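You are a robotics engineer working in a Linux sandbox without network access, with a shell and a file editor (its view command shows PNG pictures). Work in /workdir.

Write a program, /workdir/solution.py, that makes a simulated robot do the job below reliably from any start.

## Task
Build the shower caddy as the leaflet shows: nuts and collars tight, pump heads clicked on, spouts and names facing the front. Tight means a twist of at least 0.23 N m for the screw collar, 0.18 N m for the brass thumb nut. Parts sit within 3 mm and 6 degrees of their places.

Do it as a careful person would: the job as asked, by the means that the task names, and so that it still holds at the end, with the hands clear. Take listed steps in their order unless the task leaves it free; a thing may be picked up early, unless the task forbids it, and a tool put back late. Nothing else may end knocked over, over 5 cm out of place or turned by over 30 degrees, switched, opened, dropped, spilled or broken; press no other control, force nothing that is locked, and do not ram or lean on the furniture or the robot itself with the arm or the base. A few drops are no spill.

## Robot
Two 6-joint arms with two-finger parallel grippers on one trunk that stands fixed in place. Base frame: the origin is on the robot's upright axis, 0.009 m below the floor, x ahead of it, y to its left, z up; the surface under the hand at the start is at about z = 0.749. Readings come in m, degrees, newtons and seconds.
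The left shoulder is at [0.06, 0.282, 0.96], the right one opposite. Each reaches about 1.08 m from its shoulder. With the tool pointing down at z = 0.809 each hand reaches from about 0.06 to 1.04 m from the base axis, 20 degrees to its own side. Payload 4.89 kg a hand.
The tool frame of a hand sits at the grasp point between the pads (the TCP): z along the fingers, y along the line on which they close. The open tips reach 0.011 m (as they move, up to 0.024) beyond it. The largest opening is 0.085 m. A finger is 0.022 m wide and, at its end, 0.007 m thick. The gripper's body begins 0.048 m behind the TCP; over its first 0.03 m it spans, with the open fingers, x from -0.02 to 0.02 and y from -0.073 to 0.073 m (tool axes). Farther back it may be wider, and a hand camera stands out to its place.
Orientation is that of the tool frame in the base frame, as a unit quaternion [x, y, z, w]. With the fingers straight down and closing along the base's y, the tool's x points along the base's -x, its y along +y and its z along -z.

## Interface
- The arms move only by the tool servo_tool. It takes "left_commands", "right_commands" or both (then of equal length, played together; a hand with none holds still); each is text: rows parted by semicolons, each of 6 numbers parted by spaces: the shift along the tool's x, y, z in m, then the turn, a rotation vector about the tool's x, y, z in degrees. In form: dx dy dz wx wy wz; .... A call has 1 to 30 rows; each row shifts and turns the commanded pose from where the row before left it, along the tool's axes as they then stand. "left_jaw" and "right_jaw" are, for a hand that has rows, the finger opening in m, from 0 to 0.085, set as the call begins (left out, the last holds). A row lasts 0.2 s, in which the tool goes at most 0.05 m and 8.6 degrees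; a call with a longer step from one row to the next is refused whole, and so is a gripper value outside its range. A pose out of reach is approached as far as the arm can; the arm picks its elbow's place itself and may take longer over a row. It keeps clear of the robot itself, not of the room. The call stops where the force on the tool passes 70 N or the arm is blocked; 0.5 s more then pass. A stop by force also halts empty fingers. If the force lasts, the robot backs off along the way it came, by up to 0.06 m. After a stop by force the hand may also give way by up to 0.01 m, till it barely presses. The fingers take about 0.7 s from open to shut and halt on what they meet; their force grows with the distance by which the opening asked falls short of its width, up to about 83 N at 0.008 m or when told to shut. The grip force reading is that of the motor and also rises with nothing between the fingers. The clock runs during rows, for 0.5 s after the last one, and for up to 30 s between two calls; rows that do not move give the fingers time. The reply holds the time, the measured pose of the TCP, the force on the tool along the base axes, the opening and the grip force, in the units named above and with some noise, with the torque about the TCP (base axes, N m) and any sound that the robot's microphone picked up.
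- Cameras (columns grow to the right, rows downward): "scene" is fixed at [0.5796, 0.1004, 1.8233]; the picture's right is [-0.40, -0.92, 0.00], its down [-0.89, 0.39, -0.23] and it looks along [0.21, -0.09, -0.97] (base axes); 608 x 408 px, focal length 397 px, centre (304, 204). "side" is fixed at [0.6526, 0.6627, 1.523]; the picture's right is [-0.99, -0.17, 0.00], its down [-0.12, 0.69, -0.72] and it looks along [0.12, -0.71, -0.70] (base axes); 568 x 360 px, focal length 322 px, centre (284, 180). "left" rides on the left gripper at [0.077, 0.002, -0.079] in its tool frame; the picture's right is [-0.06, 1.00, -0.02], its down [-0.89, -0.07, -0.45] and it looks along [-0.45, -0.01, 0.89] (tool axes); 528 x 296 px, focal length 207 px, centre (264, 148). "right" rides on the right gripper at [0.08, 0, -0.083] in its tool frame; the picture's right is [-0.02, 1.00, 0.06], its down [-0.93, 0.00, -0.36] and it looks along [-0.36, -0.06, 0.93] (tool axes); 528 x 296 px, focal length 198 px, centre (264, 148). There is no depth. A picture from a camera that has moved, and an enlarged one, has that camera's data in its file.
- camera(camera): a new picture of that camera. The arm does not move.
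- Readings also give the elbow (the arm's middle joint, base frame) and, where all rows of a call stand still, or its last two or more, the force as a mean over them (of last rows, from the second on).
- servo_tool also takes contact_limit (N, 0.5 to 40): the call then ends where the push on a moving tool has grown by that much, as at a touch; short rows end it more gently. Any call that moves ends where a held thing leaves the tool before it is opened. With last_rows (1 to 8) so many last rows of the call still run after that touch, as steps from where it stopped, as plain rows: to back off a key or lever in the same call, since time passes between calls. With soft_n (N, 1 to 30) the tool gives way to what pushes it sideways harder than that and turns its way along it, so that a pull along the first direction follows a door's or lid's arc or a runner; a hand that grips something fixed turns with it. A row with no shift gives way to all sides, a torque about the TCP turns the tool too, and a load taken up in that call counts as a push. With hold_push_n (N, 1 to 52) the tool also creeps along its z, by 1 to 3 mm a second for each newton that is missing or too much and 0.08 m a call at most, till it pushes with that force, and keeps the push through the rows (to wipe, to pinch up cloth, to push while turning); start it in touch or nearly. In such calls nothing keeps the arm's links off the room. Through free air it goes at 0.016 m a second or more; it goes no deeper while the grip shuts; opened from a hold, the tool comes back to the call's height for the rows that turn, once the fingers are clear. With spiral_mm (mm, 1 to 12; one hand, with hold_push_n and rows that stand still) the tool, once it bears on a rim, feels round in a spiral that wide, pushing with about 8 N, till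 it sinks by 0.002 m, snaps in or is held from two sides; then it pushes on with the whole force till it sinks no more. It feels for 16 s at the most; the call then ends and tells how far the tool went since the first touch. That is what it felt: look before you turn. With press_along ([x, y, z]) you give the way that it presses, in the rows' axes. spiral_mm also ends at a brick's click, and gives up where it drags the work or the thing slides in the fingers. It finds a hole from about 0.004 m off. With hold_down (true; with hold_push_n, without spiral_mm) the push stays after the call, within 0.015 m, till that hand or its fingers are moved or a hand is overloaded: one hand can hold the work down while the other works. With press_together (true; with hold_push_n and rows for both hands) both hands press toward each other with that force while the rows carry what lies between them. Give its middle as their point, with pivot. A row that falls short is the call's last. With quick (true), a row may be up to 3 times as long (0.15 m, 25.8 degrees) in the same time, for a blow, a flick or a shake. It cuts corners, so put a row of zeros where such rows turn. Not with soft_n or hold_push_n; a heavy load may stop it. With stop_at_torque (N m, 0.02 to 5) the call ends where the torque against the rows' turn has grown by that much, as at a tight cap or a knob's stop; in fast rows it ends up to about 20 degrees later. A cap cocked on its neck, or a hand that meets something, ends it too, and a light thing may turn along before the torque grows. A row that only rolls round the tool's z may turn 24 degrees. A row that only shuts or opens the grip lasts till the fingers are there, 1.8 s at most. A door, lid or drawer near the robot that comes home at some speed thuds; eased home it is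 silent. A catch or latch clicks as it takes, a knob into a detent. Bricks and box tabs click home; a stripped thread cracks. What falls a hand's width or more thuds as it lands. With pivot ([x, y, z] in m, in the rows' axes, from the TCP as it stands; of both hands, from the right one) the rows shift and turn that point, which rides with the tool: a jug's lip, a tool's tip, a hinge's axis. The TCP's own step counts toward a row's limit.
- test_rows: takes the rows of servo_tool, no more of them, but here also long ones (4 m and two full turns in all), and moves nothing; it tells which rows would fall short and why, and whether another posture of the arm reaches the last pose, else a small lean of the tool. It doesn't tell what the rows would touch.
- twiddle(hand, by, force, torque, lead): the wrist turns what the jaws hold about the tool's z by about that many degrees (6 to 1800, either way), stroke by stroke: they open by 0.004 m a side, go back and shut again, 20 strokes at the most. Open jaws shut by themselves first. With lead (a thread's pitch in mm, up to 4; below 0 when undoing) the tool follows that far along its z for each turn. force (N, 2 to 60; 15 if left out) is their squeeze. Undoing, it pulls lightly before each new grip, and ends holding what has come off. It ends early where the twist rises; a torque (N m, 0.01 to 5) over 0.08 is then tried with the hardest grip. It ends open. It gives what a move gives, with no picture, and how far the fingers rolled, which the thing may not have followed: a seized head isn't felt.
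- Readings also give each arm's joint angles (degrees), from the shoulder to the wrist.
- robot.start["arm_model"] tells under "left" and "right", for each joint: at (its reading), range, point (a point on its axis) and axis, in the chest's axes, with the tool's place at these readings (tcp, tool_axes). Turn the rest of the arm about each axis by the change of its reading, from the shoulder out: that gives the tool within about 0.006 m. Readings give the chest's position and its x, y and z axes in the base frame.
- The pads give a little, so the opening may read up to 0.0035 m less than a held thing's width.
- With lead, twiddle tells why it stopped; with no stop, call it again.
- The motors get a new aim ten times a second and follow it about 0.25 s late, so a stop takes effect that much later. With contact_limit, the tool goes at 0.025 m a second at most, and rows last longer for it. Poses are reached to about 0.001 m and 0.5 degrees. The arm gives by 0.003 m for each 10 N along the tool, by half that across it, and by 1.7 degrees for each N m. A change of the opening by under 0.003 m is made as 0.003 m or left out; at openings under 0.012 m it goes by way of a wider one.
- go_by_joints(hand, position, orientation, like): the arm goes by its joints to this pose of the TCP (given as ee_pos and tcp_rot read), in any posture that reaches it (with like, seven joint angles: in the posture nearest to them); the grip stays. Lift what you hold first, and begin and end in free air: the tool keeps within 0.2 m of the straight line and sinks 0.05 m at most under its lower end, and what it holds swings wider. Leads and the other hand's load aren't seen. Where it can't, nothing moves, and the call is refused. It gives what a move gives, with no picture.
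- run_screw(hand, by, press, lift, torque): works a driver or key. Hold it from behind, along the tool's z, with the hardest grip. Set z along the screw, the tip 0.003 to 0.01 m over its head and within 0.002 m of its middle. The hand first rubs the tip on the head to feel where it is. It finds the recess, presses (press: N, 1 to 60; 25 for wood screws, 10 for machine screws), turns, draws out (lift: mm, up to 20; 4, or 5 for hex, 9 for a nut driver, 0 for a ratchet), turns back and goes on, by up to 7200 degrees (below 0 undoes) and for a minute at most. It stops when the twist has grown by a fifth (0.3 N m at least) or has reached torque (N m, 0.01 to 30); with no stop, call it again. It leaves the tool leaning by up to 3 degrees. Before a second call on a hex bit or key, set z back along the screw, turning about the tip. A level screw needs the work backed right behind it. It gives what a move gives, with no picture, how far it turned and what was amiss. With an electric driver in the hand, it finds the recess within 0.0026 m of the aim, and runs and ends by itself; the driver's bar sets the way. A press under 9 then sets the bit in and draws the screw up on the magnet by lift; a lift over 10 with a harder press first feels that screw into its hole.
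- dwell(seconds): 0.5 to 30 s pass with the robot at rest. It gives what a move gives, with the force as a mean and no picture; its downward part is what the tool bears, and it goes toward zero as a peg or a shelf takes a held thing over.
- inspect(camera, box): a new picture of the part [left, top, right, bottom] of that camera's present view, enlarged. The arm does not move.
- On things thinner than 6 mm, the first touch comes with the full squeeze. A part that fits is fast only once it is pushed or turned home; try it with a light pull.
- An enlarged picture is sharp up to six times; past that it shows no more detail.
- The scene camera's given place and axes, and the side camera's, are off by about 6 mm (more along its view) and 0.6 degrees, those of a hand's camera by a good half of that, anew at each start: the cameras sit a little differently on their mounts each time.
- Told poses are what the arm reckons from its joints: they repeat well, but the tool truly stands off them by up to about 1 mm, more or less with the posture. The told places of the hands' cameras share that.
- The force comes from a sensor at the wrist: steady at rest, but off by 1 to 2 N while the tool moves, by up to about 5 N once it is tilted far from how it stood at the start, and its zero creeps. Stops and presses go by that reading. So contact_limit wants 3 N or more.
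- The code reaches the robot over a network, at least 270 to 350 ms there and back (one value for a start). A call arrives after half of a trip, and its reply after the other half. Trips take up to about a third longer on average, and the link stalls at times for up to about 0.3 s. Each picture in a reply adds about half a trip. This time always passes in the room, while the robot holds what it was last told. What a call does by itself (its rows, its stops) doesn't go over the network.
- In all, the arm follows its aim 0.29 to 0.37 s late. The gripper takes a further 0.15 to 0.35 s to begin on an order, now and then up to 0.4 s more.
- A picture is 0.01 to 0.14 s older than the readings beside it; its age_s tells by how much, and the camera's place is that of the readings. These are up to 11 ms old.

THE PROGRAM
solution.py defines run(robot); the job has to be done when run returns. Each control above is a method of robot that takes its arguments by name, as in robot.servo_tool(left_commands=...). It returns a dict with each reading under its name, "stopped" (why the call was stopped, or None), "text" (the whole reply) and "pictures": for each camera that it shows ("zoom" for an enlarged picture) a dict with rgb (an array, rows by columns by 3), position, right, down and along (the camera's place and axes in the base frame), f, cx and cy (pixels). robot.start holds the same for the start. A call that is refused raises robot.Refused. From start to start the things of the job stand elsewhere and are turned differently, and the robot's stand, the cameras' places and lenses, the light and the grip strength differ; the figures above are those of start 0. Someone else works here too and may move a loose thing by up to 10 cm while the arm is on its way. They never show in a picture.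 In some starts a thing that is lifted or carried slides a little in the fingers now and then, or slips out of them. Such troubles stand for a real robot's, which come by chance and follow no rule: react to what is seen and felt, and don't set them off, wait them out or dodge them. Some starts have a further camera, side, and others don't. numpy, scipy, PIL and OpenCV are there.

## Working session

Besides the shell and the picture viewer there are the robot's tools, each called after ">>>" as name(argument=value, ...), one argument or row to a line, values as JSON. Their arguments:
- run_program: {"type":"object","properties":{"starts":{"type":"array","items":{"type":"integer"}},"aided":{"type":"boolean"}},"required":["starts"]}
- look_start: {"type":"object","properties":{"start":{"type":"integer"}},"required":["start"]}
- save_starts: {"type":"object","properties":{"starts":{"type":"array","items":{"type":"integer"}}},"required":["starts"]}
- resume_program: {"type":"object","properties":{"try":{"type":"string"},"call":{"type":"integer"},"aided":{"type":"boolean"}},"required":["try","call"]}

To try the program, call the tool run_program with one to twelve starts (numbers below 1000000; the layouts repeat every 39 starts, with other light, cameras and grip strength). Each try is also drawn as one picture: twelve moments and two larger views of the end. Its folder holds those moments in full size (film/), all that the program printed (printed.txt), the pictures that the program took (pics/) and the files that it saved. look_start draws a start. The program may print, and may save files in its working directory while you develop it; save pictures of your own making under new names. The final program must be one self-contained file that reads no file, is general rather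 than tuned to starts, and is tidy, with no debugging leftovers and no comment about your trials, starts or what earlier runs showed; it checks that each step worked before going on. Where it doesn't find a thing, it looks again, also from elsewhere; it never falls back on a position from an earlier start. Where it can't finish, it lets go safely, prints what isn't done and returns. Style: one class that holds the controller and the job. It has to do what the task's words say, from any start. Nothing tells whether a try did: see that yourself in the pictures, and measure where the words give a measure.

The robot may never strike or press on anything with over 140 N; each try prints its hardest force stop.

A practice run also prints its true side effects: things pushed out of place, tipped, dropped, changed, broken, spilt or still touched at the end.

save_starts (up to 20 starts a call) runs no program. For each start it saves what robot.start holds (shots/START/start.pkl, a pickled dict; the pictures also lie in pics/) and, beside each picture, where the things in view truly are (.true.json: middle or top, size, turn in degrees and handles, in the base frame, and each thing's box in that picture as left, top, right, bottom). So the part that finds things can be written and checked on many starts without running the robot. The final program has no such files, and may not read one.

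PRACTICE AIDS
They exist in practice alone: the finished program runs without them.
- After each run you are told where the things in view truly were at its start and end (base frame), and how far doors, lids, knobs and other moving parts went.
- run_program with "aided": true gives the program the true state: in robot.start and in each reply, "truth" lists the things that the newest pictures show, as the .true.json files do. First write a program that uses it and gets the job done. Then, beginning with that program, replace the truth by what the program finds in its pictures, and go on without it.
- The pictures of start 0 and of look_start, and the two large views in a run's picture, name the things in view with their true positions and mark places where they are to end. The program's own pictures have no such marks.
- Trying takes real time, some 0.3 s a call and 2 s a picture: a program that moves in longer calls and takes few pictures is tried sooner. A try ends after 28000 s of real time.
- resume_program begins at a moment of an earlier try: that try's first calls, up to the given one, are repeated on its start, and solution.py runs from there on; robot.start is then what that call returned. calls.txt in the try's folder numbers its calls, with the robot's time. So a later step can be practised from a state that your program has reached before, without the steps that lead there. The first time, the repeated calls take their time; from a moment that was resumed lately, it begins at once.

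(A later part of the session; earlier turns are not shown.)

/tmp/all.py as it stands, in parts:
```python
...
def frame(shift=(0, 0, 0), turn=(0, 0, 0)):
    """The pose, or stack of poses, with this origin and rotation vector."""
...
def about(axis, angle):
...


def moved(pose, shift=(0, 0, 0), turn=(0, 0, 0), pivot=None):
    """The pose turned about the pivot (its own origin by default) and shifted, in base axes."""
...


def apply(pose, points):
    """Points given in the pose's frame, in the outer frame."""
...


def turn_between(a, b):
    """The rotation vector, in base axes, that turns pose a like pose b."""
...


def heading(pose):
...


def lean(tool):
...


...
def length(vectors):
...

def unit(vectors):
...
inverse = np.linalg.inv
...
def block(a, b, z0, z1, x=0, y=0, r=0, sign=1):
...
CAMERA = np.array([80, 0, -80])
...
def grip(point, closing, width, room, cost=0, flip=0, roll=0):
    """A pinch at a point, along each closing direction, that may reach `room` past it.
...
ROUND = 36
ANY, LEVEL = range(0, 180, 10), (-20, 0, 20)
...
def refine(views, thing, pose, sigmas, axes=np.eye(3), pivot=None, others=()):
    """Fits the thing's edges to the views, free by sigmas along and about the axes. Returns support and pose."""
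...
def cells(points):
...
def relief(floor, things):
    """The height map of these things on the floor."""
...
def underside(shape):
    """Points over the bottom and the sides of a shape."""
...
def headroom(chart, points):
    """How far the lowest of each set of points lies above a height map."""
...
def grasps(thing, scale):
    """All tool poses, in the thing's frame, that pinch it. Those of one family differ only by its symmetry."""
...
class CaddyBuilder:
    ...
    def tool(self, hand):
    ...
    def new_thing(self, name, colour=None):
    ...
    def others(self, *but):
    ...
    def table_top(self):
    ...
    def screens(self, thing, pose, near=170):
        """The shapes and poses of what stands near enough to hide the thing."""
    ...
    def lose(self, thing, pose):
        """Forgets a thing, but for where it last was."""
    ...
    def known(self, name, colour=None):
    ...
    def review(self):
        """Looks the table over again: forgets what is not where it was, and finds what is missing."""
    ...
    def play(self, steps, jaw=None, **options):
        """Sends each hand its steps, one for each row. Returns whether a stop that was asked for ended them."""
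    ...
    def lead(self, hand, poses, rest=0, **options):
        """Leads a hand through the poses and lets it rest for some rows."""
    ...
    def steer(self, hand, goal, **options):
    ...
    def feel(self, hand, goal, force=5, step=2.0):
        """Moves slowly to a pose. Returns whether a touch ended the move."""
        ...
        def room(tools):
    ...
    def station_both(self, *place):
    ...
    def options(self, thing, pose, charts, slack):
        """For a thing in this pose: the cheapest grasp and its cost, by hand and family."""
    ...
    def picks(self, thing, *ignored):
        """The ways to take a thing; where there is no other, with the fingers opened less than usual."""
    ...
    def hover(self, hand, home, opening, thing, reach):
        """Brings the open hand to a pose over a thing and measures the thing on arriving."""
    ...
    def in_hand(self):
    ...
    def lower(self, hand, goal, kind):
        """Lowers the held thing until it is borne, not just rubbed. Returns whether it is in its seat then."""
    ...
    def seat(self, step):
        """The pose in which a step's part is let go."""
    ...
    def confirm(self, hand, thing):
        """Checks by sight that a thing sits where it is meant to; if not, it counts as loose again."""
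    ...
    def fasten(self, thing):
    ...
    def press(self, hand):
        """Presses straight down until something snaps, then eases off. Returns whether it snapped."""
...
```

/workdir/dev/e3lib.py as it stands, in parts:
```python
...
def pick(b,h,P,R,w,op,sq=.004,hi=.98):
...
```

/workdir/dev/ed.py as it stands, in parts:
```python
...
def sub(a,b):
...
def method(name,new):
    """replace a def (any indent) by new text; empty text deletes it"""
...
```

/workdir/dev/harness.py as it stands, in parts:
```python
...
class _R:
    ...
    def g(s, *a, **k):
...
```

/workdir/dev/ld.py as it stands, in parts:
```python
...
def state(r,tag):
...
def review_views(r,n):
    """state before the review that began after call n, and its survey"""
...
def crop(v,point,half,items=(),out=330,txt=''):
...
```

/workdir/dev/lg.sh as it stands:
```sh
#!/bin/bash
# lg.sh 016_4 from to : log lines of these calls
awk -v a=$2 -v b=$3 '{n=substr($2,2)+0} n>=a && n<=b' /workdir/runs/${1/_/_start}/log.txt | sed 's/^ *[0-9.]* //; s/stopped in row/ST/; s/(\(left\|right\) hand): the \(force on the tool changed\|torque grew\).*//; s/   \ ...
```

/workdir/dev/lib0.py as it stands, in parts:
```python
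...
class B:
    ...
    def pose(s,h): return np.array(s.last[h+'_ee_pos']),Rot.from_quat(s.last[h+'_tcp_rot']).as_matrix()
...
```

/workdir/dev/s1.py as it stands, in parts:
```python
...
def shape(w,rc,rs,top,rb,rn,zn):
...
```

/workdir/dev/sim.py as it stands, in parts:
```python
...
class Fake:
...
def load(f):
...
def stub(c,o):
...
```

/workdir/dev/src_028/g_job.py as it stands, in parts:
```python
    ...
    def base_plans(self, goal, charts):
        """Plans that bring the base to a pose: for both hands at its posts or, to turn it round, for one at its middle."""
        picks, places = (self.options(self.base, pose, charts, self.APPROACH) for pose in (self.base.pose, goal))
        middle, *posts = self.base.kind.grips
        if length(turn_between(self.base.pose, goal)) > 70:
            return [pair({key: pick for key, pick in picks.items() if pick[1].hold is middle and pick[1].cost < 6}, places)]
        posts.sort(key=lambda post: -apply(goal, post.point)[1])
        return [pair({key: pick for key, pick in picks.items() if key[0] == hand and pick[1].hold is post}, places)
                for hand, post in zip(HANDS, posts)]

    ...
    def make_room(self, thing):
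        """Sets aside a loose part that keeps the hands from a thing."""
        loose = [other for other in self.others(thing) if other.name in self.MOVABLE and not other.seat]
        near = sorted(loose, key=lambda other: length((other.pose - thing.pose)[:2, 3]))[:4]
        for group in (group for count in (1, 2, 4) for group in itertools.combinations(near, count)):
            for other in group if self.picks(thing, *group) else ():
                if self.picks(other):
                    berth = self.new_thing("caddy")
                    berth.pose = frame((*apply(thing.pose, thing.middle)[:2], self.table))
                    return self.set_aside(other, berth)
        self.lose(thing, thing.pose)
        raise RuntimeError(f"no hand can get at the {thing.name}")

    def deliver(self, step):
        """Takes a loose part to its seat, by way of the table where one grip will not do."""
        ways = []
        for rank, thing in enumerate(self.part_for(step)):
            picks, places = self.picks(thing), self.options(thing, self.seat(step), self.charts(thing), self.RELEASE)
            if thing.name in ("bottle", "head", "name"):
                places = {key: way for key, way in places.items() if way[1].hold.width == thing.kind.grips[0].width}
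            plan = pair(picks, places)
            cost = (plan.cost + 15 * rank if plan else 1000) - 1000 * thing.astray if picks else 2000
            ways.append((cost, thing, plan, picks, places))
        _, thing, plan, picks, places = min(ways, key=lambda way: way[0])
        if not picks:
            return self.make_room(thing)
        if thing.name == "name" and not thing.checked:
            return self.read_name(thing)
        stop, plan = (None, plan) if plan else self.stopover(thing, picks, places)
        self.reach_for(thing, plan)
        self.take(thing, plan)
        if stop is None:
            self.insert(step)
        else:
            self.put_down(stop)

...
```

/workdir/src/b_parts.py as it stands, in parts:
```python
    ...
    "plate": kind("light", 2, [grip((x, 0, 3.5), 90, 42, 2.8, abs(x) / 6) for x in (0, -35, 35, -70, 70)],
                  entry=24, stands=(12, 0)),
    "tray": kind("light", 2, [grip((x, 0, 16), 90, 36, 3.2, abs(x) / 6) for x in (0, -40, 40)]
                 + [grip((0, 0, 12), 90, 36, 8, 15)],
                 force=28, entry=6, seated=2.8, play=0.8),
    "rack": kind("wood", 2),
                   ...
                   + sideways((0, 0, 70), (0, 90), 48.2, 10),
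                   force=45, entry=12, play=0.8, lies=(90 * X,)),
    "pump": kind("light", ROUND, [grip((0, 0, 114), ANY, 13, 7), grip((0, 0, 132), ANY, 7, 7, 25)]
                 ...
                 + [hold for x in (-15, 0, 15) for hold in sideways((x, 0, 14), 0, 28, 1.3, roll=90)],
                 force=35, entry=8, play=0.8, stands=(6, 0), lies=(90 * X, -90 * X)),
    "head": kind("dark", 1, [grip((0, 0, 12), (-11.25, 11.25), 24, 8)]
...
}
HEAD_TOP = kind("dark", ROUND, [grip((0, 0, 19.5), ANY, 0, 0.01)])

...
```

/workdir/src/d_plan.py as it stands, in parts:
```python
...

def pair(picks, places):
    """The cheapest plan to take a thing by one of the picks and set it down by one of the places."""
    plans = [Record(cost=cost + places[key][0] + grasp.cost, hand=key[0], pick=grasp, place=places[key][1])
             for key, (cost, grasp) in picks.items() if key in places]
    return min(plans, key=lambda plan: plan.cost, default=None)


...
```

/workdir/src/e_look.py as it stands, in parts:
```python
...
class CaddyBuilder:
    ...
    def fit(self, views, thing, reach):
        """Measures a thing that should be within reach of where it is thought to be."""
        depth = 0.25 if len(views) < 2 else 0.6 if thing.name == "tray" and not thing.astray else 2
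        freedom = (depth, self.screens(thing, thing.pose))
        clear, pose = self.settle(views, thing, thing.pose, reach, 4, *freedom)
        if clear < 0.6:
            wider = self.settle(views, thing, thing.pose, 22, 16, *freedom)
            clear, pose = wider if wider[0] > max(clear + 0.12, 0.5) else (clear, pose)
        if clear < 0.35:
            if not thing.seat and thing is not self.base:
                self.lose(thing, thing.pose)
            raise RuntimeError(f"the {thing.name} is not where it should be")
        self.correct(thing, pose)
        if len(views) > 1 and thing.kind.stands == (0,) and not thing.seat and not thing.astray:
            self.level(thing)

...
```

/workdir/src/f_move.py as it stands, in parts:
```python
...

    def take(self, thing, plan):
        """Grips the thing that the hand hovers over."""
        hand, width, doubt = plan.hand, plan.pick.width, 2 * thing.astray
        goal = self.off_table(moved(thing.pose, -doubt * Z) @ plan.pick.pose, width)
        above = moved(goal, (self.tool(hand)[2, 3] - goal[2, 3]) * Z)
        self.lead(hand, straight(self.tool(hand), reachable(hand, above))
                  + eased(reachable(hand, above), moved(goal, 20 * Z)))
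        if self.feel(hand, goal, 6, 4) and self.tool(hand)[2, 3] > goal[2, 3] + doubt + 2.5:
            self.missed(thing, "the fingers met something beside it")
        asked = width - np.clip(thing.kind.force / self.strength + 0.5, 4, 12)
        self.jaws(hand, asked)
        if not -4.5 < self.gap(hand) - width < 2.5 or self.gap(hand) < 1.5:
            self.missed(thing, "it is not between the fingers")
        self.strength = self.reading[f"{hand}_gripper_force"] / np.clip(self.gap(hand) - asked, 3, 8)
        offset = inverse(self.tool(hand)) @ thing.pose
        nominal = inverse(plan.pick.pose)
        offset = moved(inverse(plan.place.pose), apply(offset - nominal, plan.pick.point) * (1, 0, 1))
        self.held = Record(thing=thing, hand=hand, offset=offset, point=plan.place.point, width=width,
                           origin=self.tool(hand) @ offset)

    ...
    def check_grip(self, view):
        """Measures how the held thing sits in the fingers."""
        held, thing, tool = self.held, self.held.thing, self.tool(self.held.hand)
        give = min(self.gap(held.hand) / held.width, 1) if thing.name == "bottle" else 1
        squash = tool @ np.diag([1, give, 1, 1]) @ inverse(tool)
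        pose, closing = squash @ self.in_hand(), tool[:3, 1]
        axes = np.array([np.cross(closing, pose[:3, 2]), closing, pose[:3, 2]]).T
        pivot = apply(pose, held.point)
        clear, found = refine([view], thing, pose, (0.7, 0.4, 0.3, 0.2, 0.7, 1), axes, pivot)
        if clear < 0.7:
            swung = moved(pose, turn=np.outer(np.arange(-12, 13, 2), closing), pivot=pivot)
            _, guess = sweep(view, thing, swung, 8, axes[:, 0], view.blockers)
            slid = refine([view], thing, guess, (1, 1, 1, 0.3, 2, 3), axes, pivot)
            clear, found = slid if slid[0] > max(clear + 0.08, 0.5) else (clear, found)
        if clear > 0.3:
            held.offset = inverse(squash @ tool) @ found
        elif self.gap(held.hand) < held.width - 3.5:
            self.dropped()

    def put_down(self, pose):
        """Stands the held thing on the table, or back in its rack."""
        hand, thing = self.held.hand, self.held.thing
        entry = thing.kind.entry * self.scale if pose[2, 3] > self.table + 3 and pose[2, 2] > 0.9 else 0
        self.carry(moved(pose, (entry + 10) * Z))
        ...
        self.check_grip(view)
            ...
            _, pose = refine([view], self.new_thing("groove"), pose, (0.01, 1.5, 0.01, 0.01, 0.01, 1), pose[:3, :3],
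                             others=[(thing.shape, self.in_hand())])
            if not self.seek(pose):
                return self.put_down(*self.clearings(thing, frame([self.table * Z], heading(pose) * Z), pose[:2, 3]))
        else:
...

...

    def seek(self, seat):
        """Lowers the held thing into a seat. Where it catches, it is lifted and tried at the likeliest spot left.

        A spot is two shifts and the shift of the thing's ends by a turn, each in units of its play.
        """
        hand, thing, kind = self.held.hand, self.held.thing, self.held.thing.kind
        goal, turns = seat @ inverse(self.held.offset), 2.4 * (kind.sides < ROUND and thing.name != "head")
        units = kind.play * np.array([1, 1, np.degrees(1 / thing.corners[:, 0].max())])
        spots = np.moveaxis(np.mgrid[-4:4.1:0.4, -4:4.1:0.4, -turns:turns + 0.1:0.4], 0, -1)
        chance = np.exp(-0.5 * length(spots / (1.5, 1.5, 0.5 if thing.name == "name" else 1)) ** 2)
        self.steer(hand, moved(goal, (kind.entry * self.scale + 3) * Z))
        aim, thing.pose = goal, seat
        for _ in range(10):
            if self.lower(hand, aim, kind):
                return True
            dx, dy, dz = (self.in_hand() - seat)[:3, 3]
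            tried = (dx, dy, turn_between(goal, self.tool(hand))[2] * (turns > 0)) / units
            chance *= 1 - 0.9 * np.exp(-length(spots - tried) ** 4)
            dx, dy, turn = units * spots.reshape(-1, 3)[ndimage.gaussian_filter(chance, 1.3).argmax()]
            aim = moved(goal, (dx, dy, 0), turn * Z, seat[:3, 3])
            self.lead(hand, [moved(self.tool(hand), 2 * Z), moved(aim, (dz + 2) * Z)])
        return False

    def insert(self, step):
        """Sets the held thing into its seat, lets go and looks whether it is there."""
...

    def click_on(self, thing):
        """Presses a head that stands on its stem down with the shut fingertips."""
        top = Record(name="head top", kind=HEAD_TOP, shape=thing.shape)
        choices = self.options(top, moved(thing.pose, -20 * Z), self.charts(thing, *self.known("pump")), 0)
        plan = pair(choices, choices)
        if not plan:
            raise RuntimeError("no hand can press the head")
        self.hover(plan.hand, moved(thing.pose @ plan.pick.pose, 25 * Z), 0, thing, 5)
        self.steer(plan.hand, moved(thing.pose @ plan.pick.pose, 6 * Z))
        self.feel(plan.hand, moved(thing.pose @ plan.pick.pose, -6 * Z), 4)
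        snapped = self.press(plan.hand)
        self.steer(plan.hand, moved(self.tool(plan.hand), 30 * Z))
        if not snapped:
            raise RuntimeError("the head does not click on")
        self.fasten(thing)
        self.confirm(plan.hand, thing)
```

View /workdir/view/a.png

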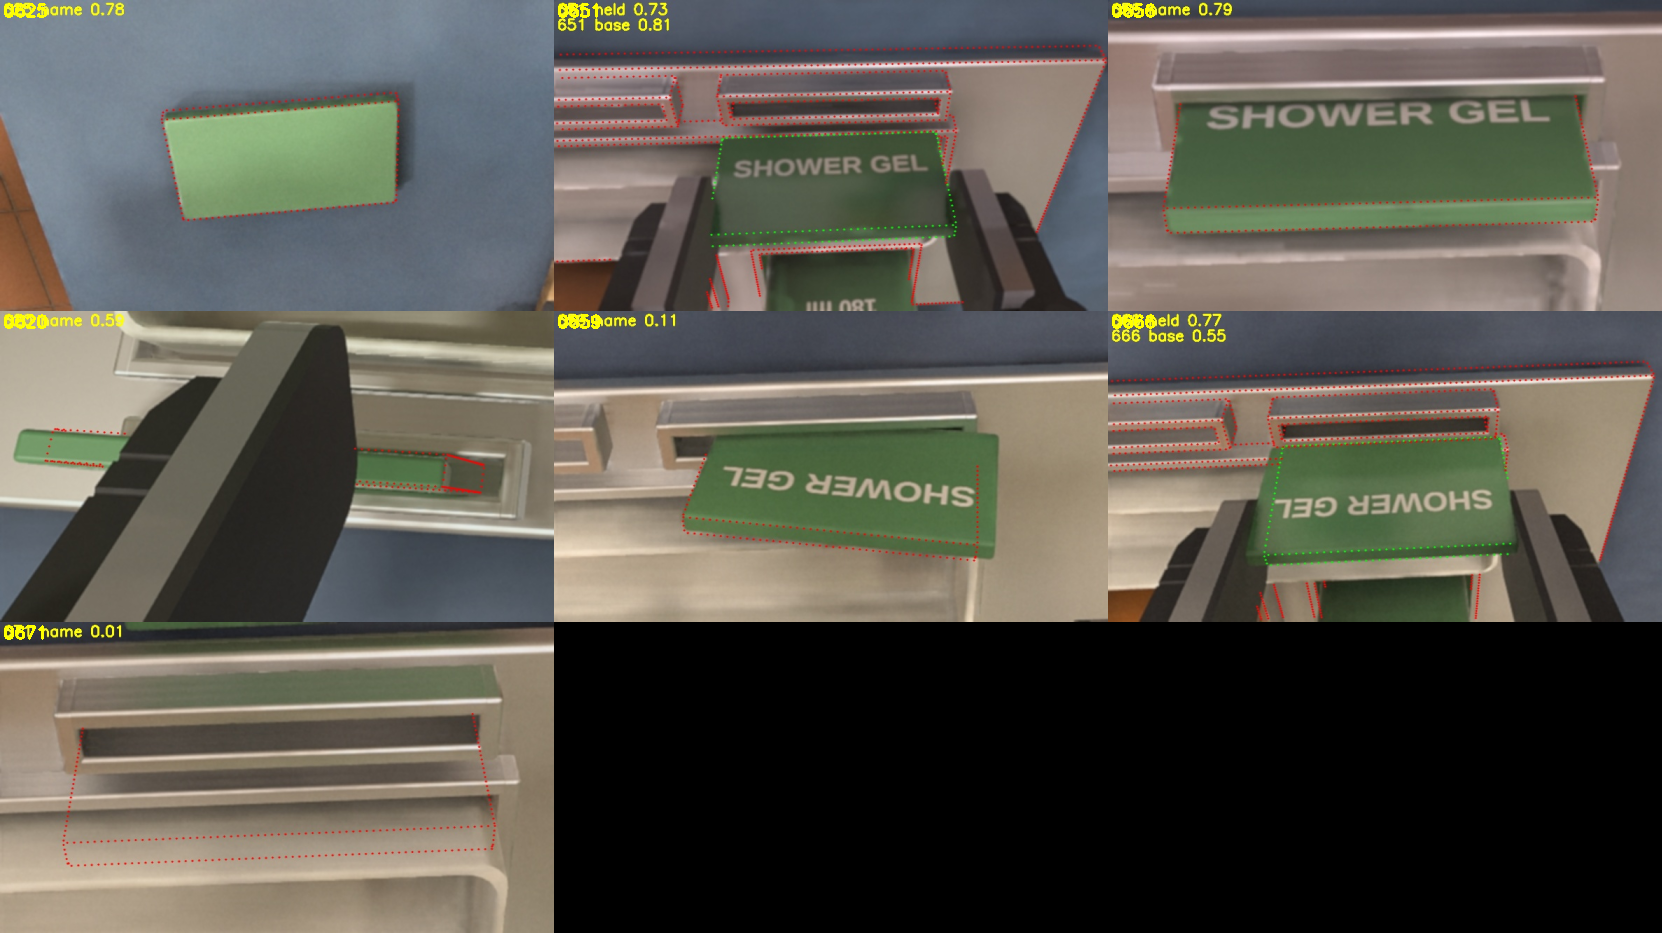

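```bash
cd /workdir/dev && cat > p22.py <<'EOF'
from ed import *
# names: no slid search edge-on, screens in check_grip, peck prior in the seat's frame
sub("""        clear, found = refine([view], thing, pose, (0.7, 0.4, 0.3, 0.2, 0.7, 1), axes, pivot)
        if clear < 0.7:
""","""        clear, found = refine([view], thing, pose, (0.7, 0.4, 0.3, 0.2, 0.7, 1), axes, pivot, screens)
        edge_on = thing.name == "name" and abs(unit(pivot - view.pose[:3, 3]) @ pose[:3, 1]) < 0.35
        if clear < 0.7 and not edge_on:
""")
sub("        pivot = apply(pose, held.point)\n","        pivot, screens = apply(pose, held.point), self.screens(thing, pose)\n")
sub("""axes[:, 0], view.blockers)
            slid = refine([view], thing, guess, (1, 1, 1, 0.3, 2, 3), axes, pivot)
            clear, found = slid if slid[0] > max(clear + 0.08, 0.5) else (clear, found)
""","""axes[:, 0], view.blockers + screens)
            better, slid = refine([view], thing, guess, (1, 1, 1, 0.3, 2, 3), axes, pivot, screens)
            if better > max(clear + 0.1, 0.5) and length(apply(slid, held.point) - pivot) < 12:
                clear, found = better, slid
""")
method('kind','''
def kind(colour, sides, grips=(), force=60, entry=0, seated=5, play=0.55, doubt=(1.5, 1.5, 0), push=4, stands=(0,),
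         lies=()):
    """What is known of a kind of part.

    sides: in how many turns it looks the same; entry: how far above its seat it meets its guide; seated: below what
    height it is in; play: its clearance there; doubt: by how many times the play its aim may be off along x and y and,
    at its ends, by a turn; stands: heights at which it may stand at first; lies: turns into which it may fall.
    """
    return Record(colour=colour, sides=sides, grips=grips, force=force, entry=entry, seated=seated, play=play,
                  doubt=np.array(doubt), push=push, stands=stands, lies=lies)
''')
sub("entry=24, stands=(12, 0)","entry=24, doubt=(1.5, 1.5, 1), stands=(12, 0)")
sub("seated=2.8, play=0.8)","seated=2.8, play=0.8, doubt=(1.8, 1.3, 1))")
sub("force=45, entry=12, play=0.8,","force=45, entry=12, play=0.8, doubt=(1.5, 1.5, 1),")
sub("force=35, entry=8, play=0.8, stands=(6, 0), lies=","force=35, entry=8, seated=3.5, play=0.8, doubt=(0.8, 2.2, 0.5), stands=(6, 0), lies=")
method('seek','''
    def seek(self, seat):
        """Lowers the held thing into a seat. Where it catches, it is lifted and tried at the likeliest spot left.

        A spot is two shifts and the shift of the thing's ends by a turn, each in units of its play.
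        """
        hand, thing, kind = self.held.hand, self.held.thing, self.held.thing.kind
        goal, turns, axes = seat @ inverse(self.held.offset), 2.4 * (kind.doubt[2] > 0), seat[:3, :3]
        units = kind.play * np.array([1, 1, np.degrees(1 / thing.corners[:, 0].max())])
        spots = np.moveaxis(np.mgrid[-4.8:5:0.4, -4.8:5:0.4, -turns:turns + 0.1:0.4], 0, -1)
        chance = np.exp(-0.5 * length(spots / (kind.doubt + 1e-9)) ** 2)
        self.steer(hand, moved(goal, (kind.entry * self.scale + 3) * Z))
        aim, thing.pose = goal, seat
        for _ in range(10):
            if self.lower(hand, aim, kind):
                return True
            dx, dy, dz = (self.in_hand() - seat)[:3, 3] @ axes
            tried = (dx, dy, turn_between(goal, self.tool(hand))[2] * (turns > 0)) / units
            chance *= 1 - 0.9 * np.exp(-length(spots - tried) ** 4)
            dx, dy, turn = units * spots.reshape(-1, 3)[ndimage.gaussian_filter(chance, 1.3).argmax()]
            aim = moved(goal, axes @ (dx, dy, 0), turn * Z, seat[:3, 3])
            self.lead(hand, [moved(self.tool(hand), 2 * Z), moved(aim, (dz + 2) * Z)])
        return False
''')
sub("""                             others=[(thing.shape, self.in_hand())])
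""","""                             others=[(thing.shape, self.in_hand()), *self.screens(thing, pose)[:-1]])
""")
sub("""                places = {key: way for key, way in places.items() if way[1].hold.width == thing.kind.grips[0].width}
""","""                places = such(places, lambda grasp: grasp.hold.width == thing.kind.grips[0].width)
            if thing.name == "name":
                places = such(places, lambda grasp: unit(apply(grasp.pose, CAMERA))[2] > 0.48) or places
""")
sub('''def pair(picks, places):
''','''def such(ways, test):
    """Those picks or places whose grasp passes a test."""
    return {key: (cost, grasp) for key, (cost, grasp) in ways.items() if test(grasp)}


def pair(picks, places):
''')
sub("return [pair({key: pick for key, pick in picks.items() if pick[1].hold is middle and pick[1].cost < 6}, places)]",
    "return [pair(such(picks, lambda grasp: grasp.hold is middle and abs(grasp.tilt) < 12), places)]")
sub('''HEAD_TOP = kind("dark", ROUND, [grip((0, 0, 19.5), ANY, 0, 0.01)])''',
    '''POINT = Record(name="point", kind=kind(None, 1, [grip((0, 0, 0), ANY, 0, 0.01)]), shape=np.array(block(1, 1, -1, 0)))''')
method('click_on','''
    def click_on(self, thing):
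        """Presses a head that stands on its stem down with the shut fingertips."""
        top = thing.corners[:, 2].max() * Z
        ways = self.options(POINT, thing.pose @ frame(top - 20 * Z), self.charts(thing, *self.known("pump")), 0)
        plan = pair(ways, ways)
        if not plan:
            raise RuntimeError("no hand can press the head")
        self.poke(thing, plan.hand, frame(top) @ plan.pick.pose, 6)
        snapped = self.press(plan.hand)
        self.steer(plan.hand, moved(self.tool(plan.hand), 30 * Z))
        if not snapped:
            raise RuntimeError("the head does not click on")
        self.fasten(thing)
        self.confirm(plan.hand, thing)
''')
sub('''    def take(self, thing, plan):
''','''    def poke(self, thing, hand, tool, depth):
        """Feels down with the shut fingertips, as far as a depth under a tool pose given in the thing's frame."""
        self.hover(hand, moved(thing.pose @ tool, np.clip(thing.radius, 25, 80) * Z), 0, thing, 5)
        self.steer(hand, moved(thing.pose @ tool, 6 * Z))
        self.feel(hand, moved(thing.pose @ tool, -depth * Z), 4)

    def drag_clear(self, thing):
        """Hooks the fingertips into the tray, or the plate's middle hole, and draws it to where there is room."""
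        charts, sole, top = self.charts(thing), underside(thing.shape[:1]), frame(thing.corners[:, 2].max() * Z)
        flat = frame((*thing.pose[:2, 3], self.table), heading(thing.pose) * Z)
        for reach, turn in itertools.product((25, 45, 70, 100), range(90, 450, 30)):
            shift = reach * (flat @ about(Z, turn))[:3, 0]
            way, goal = moved(thing.pose, np.outer(np.linspace(0.3, 1, 8), shift)), moved(flat, shift)
            if (headroom(charts[2], apply(way, sole)).min() < -4 or not self.table_top()[cells(apply(goal, sole))].all()
                    or not self.options(thing, goal, charts, 2 * self.APPROACH)):
                continue
            plan = pair(*(such(self.options(POINT, moved(pose @ top, -5 * Z), charts, 0),
                               lambda grasp: 25 < abs(grasp.tilt) < 50) for pose in (thing.pose, way[-1])))
            if plan:
                self.poke(thing, plan.hand, top @ plan.pick.pose, 4.6)
                self.feel(plan.hand, moved(self.tool(plan.hand), shift + 6 * unit(shift)), 15, 5)
                self.steer(plan.hand, moved(self.tool(plan.hand), 40 * Z))
                thing.pose = goal
                return True
        return False

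    def take(self, thing, plan):
''')
sub('''        self.lose(thing, thing.pose)
        raise RuntimeError(f"no hand can get at the {thing.name}")
''','''        if thing.name in ("tray", "plate") and self.drag_clear(thing):
            return self.review()
        self.lose(thing, thing.pose)
        raise RuntimeError(f"no hand can get at the {thing.name}")
''')
sub('"""Sets aside a loose part that keeps the hands from a thing."""','"""Sets aside a loose part that keeps the hands from a thing, or draws the thing clear."""')
EOF
python3 p22.py; cat > t16.py <<'EOF'
from sim import *
c=load('looks/c19.pkl'); t=c.new_thing('name','green')
print(sorted({(int(g.tilt+g.hold.flip),int(g.hold.point[2]),round(float(unit(apply(g.pose,CAMERA))[2]),2)) for g in grasps(t,1) if g.hold.width==52 and -45<g.tilt+g.hold.flip<-10}))
for r,tag,nm in (('030_34','look0164','plate'),('025_48',sorted(glob.glob('/workdir/runs/025_start48/ov/look*'))[0].split('/')[-1][:-4],'tray')):
    c=state(r,tag); t=c.known(nm)[0]; R=c.robot=Fake(c); o=R.out; c.station_both(*c.PARK); stub(c,o); P=t.pose; t0=time.process_time()
    print(r,P[:3,3],P[:3,2],len(c.picks(t)),c.drag_clear(t),t.pose[:3,3],o,time.process_time()-t0)
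c=state('028_19','end'); R=c.robot=Fake(c); o=R.out; stub(c,o)
for h in c.known('head'):
    pk=c.press; c.press=lambda hd:(print(hd,c.tool(hd)[:3,3]-h.pose[:3,3],lean(c.tool(hd))),True)[1]; c.click_on(h)
EOF
python3 t16.py
```

```text
[(-40, 5, 0.17), (-40, 14, 0.24), (-40, 22, 0.38), (-40, 23, 0.3), (-40, 25, 0.41), (-35, 22, 0.45), (-35, 25, 0.48), (-30, 22, 0.52), (-30, 25, 0.55), (-25, 22, 0.58), (-25, 25, 0.61), (-20, 22, 0.63), (-20, 25, 0.66), (-15, 22, 0.68), (-15, 25, 0.71)]
030_34 [756.11 -26.5  736.64] [-0.16  0.04  0.99] 0 False [756.11 -26.5  736.64] [] 0.14420613099999996Traceback (most recent call last):
  File "/workdir/dev/t16.py", line 5, in <module>
    c=state(r,tag); t=c.known(nm)[0]; R=c.robot=Fake(c); o=R.out; c.station_both(*c.PARK); stub(c,o); P=t.pose; t0=time.process_time()
                      ~~~~~~~~~~~^^^
IndexError: list index out of range
```

```bash
cd /workdir/dev && ./lg.sh 030_34 118 205 150 | grep -v '^#[0-9]* [lr] '; ./lg.sh 025_48 40 200 150 | grep -v '^#[0-9]* [lr] ' | head -20; cat > t17.py <<'EOF'
from sim import *
c,vs=review_views('030_34',128)
c=state('030_34','look0164'); t=c.known('plate')[0]
ims=[crop(v,t.pose[:3,3],190,[(t,t.pose)],480) for v in vs[:3]]
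h=relief(c.floor,c.others(t))-c.table; i,j=cells(t.pose[:3,3]); im=cv2.applyColorMap(np.uint8(np.clip(h*8+40,0,255)),cv2.COLORMAP_JET)
for p in apply(t.pose,underside(t.shape[:1])): a,b=cells(p); im[a,b]=255
ims.append(cv2.resize(im[i-120:i+120,j-120:j+120][::-1,::-1],(480,480),interpolation=cv2.INTER_NEAREST))
cv2.imwrite('/workdir/view/a.png',np.hstack(ims))
EOF
python3 t17.py
```

```text
#122 fit plate light 0.95 [716.9 -28.8 749.1] h70.7 t0.0 moved [0.4 -0.2 0.6] [0. -0. 0.] [122, 120]
#124 feel False [-0.1 0.3 0.1]
#126 !!! insert RuntimeError('the plate has slipped out of the fingers')
#160 FOLLOW [1.6 0.4 0. ] [-0. 0. -0.]
#164 EXAM plate [755.2 -25.6 735.6] h76.3 t2.2 -> plate 0.79 [756.1 -26.5 736.6] h76.3 t9.2 [164, 162]
#164 LOOK s=0.9447 z=735.9 missing []
#164 == STEP plate None [0. 28. 106.] real 346 cpu 53
#164 !!! install RuntimeError('no hand can get at the plate')
#198 FOLLOW [0.1 0.1 -0. ] [-0. -0. -0.1]
#202 EXAM plate [755.2 -25.5 736.2] h76.3 t3.4 -> plate 0.79 [755.6 -26.5 736.8] h76.3 t7.5 [202, 200]
#202 LOOK s=0.9447 z=735.9 missing []
#202 == STEP plate None [0. 28. 106.] real 405 cpu 71
#202 !!! install RuntimeError('no hand can get at the plate')
#44 FOLLOW [-0. 0.2 -0. ] [0. -0. -0.2]
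#44 BASE [868. -39.8 734.4] h-94.4 t0.0 -> None
#44 == STEP tray None [0. -25.1 6. ] real 199 cpu 52
#44 !!! install RuntimeError('no hand can get at the tray')
#78 FOLLOW [-0.7 -0.4 -0.1] [0. -0. -0.1]
#78 LOOK s=0.9971 z=733.7 missing [('tray', 'light')]
#78 == STEP tray None [0. -25.1 6. ] real 260 cpu 81
#78 !!! install RuntimeError('no tray is to be seen')
#110 FOLLOW [-0.1 -0.1 -0.1] [-0. 0. 0.]
#114 EXAM tray [1105.5 25.8 737.6] h79.7 t12.5 -> None [114, 112]
#114 LOOK s=0.9971 z=733.7 missing [('tray', 'light')]
#114 == STEP tray None [0. -25.1 6. ] real 360 cpu 118
#114 !!! install RuntimeError('no tray is to be seen')
#117 END real 367 cpu 118
```

View /workdir/view/a.png

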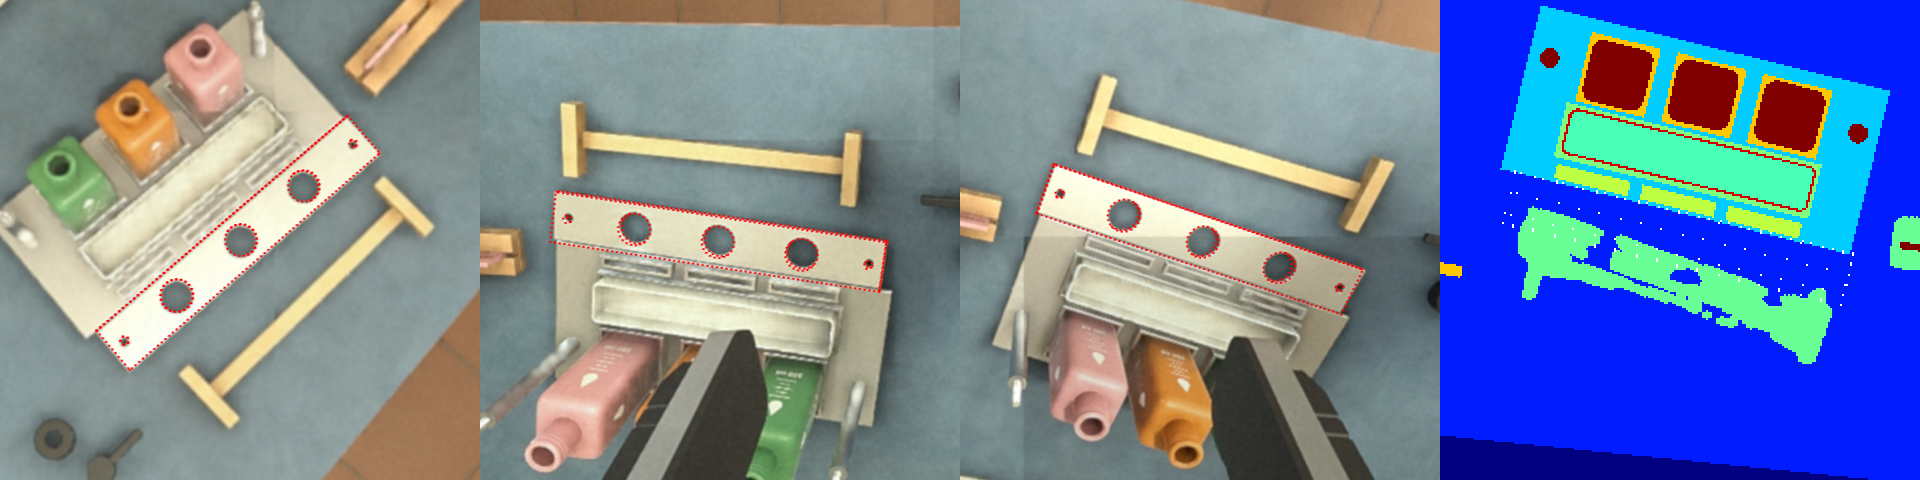

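```bash
cd /workdir; ls; wc -l src/*.py; ls dev | head -100
```

```text
__pycache__
dev
pics
runs
shots
solution.py
src
start0
view
   208 src/a_geometry.py
   114 src/b_parts.py
   270 src/c_vision.py
   183 src/d_plan.py
   535 src/e_look.py
   514 src/f_move.py
   240 src/g_job.py
  2064 total
a.py
col.py
conf.py
d1.py
d2.py
d3.py
d4.py
e1.py
e2.py
e3.py
e3lib.py
e4.py
e5.py
e6.py
e7.py
e8.py
e9.py
ed.py
fl.py
ft.py
g1.py
g2.py
g3.py
g4.py
harness.py
ld.py
lg.sh
lib0.py
lie.py
looks
mk.sh
mont.py
ortho.py
ov.sh
p1.py
p10.py
p11.py
p12.py
p13.py
p14.py
p15.py
p16.py
p17.py
p18.py
p19.py
p2.py
p20.py
p21.py
p22.py
p3.py
p4.py
p5.py
p6.py
p7.py
p8.py
p9.py
rs.sh
rv.py
s1.py
s2.py
s3.py
s4.py
s5.py
s6.py
s7.py
sim.py
src_019
src_020
src_021
src_023
src_025
src_028
sum.py
t1.py
t10.py
t11.py
t12.py
t13.py
t14.py
t15.py
t16.py
t17.py
t2.py
t3.py
t4.py
t5.py
t6.py
t7.py
t8.py
t9.py
top.py
truth.py
u1.py
u2.py
u3.py
u4.py
u5.py
vis.py
x1.py
```

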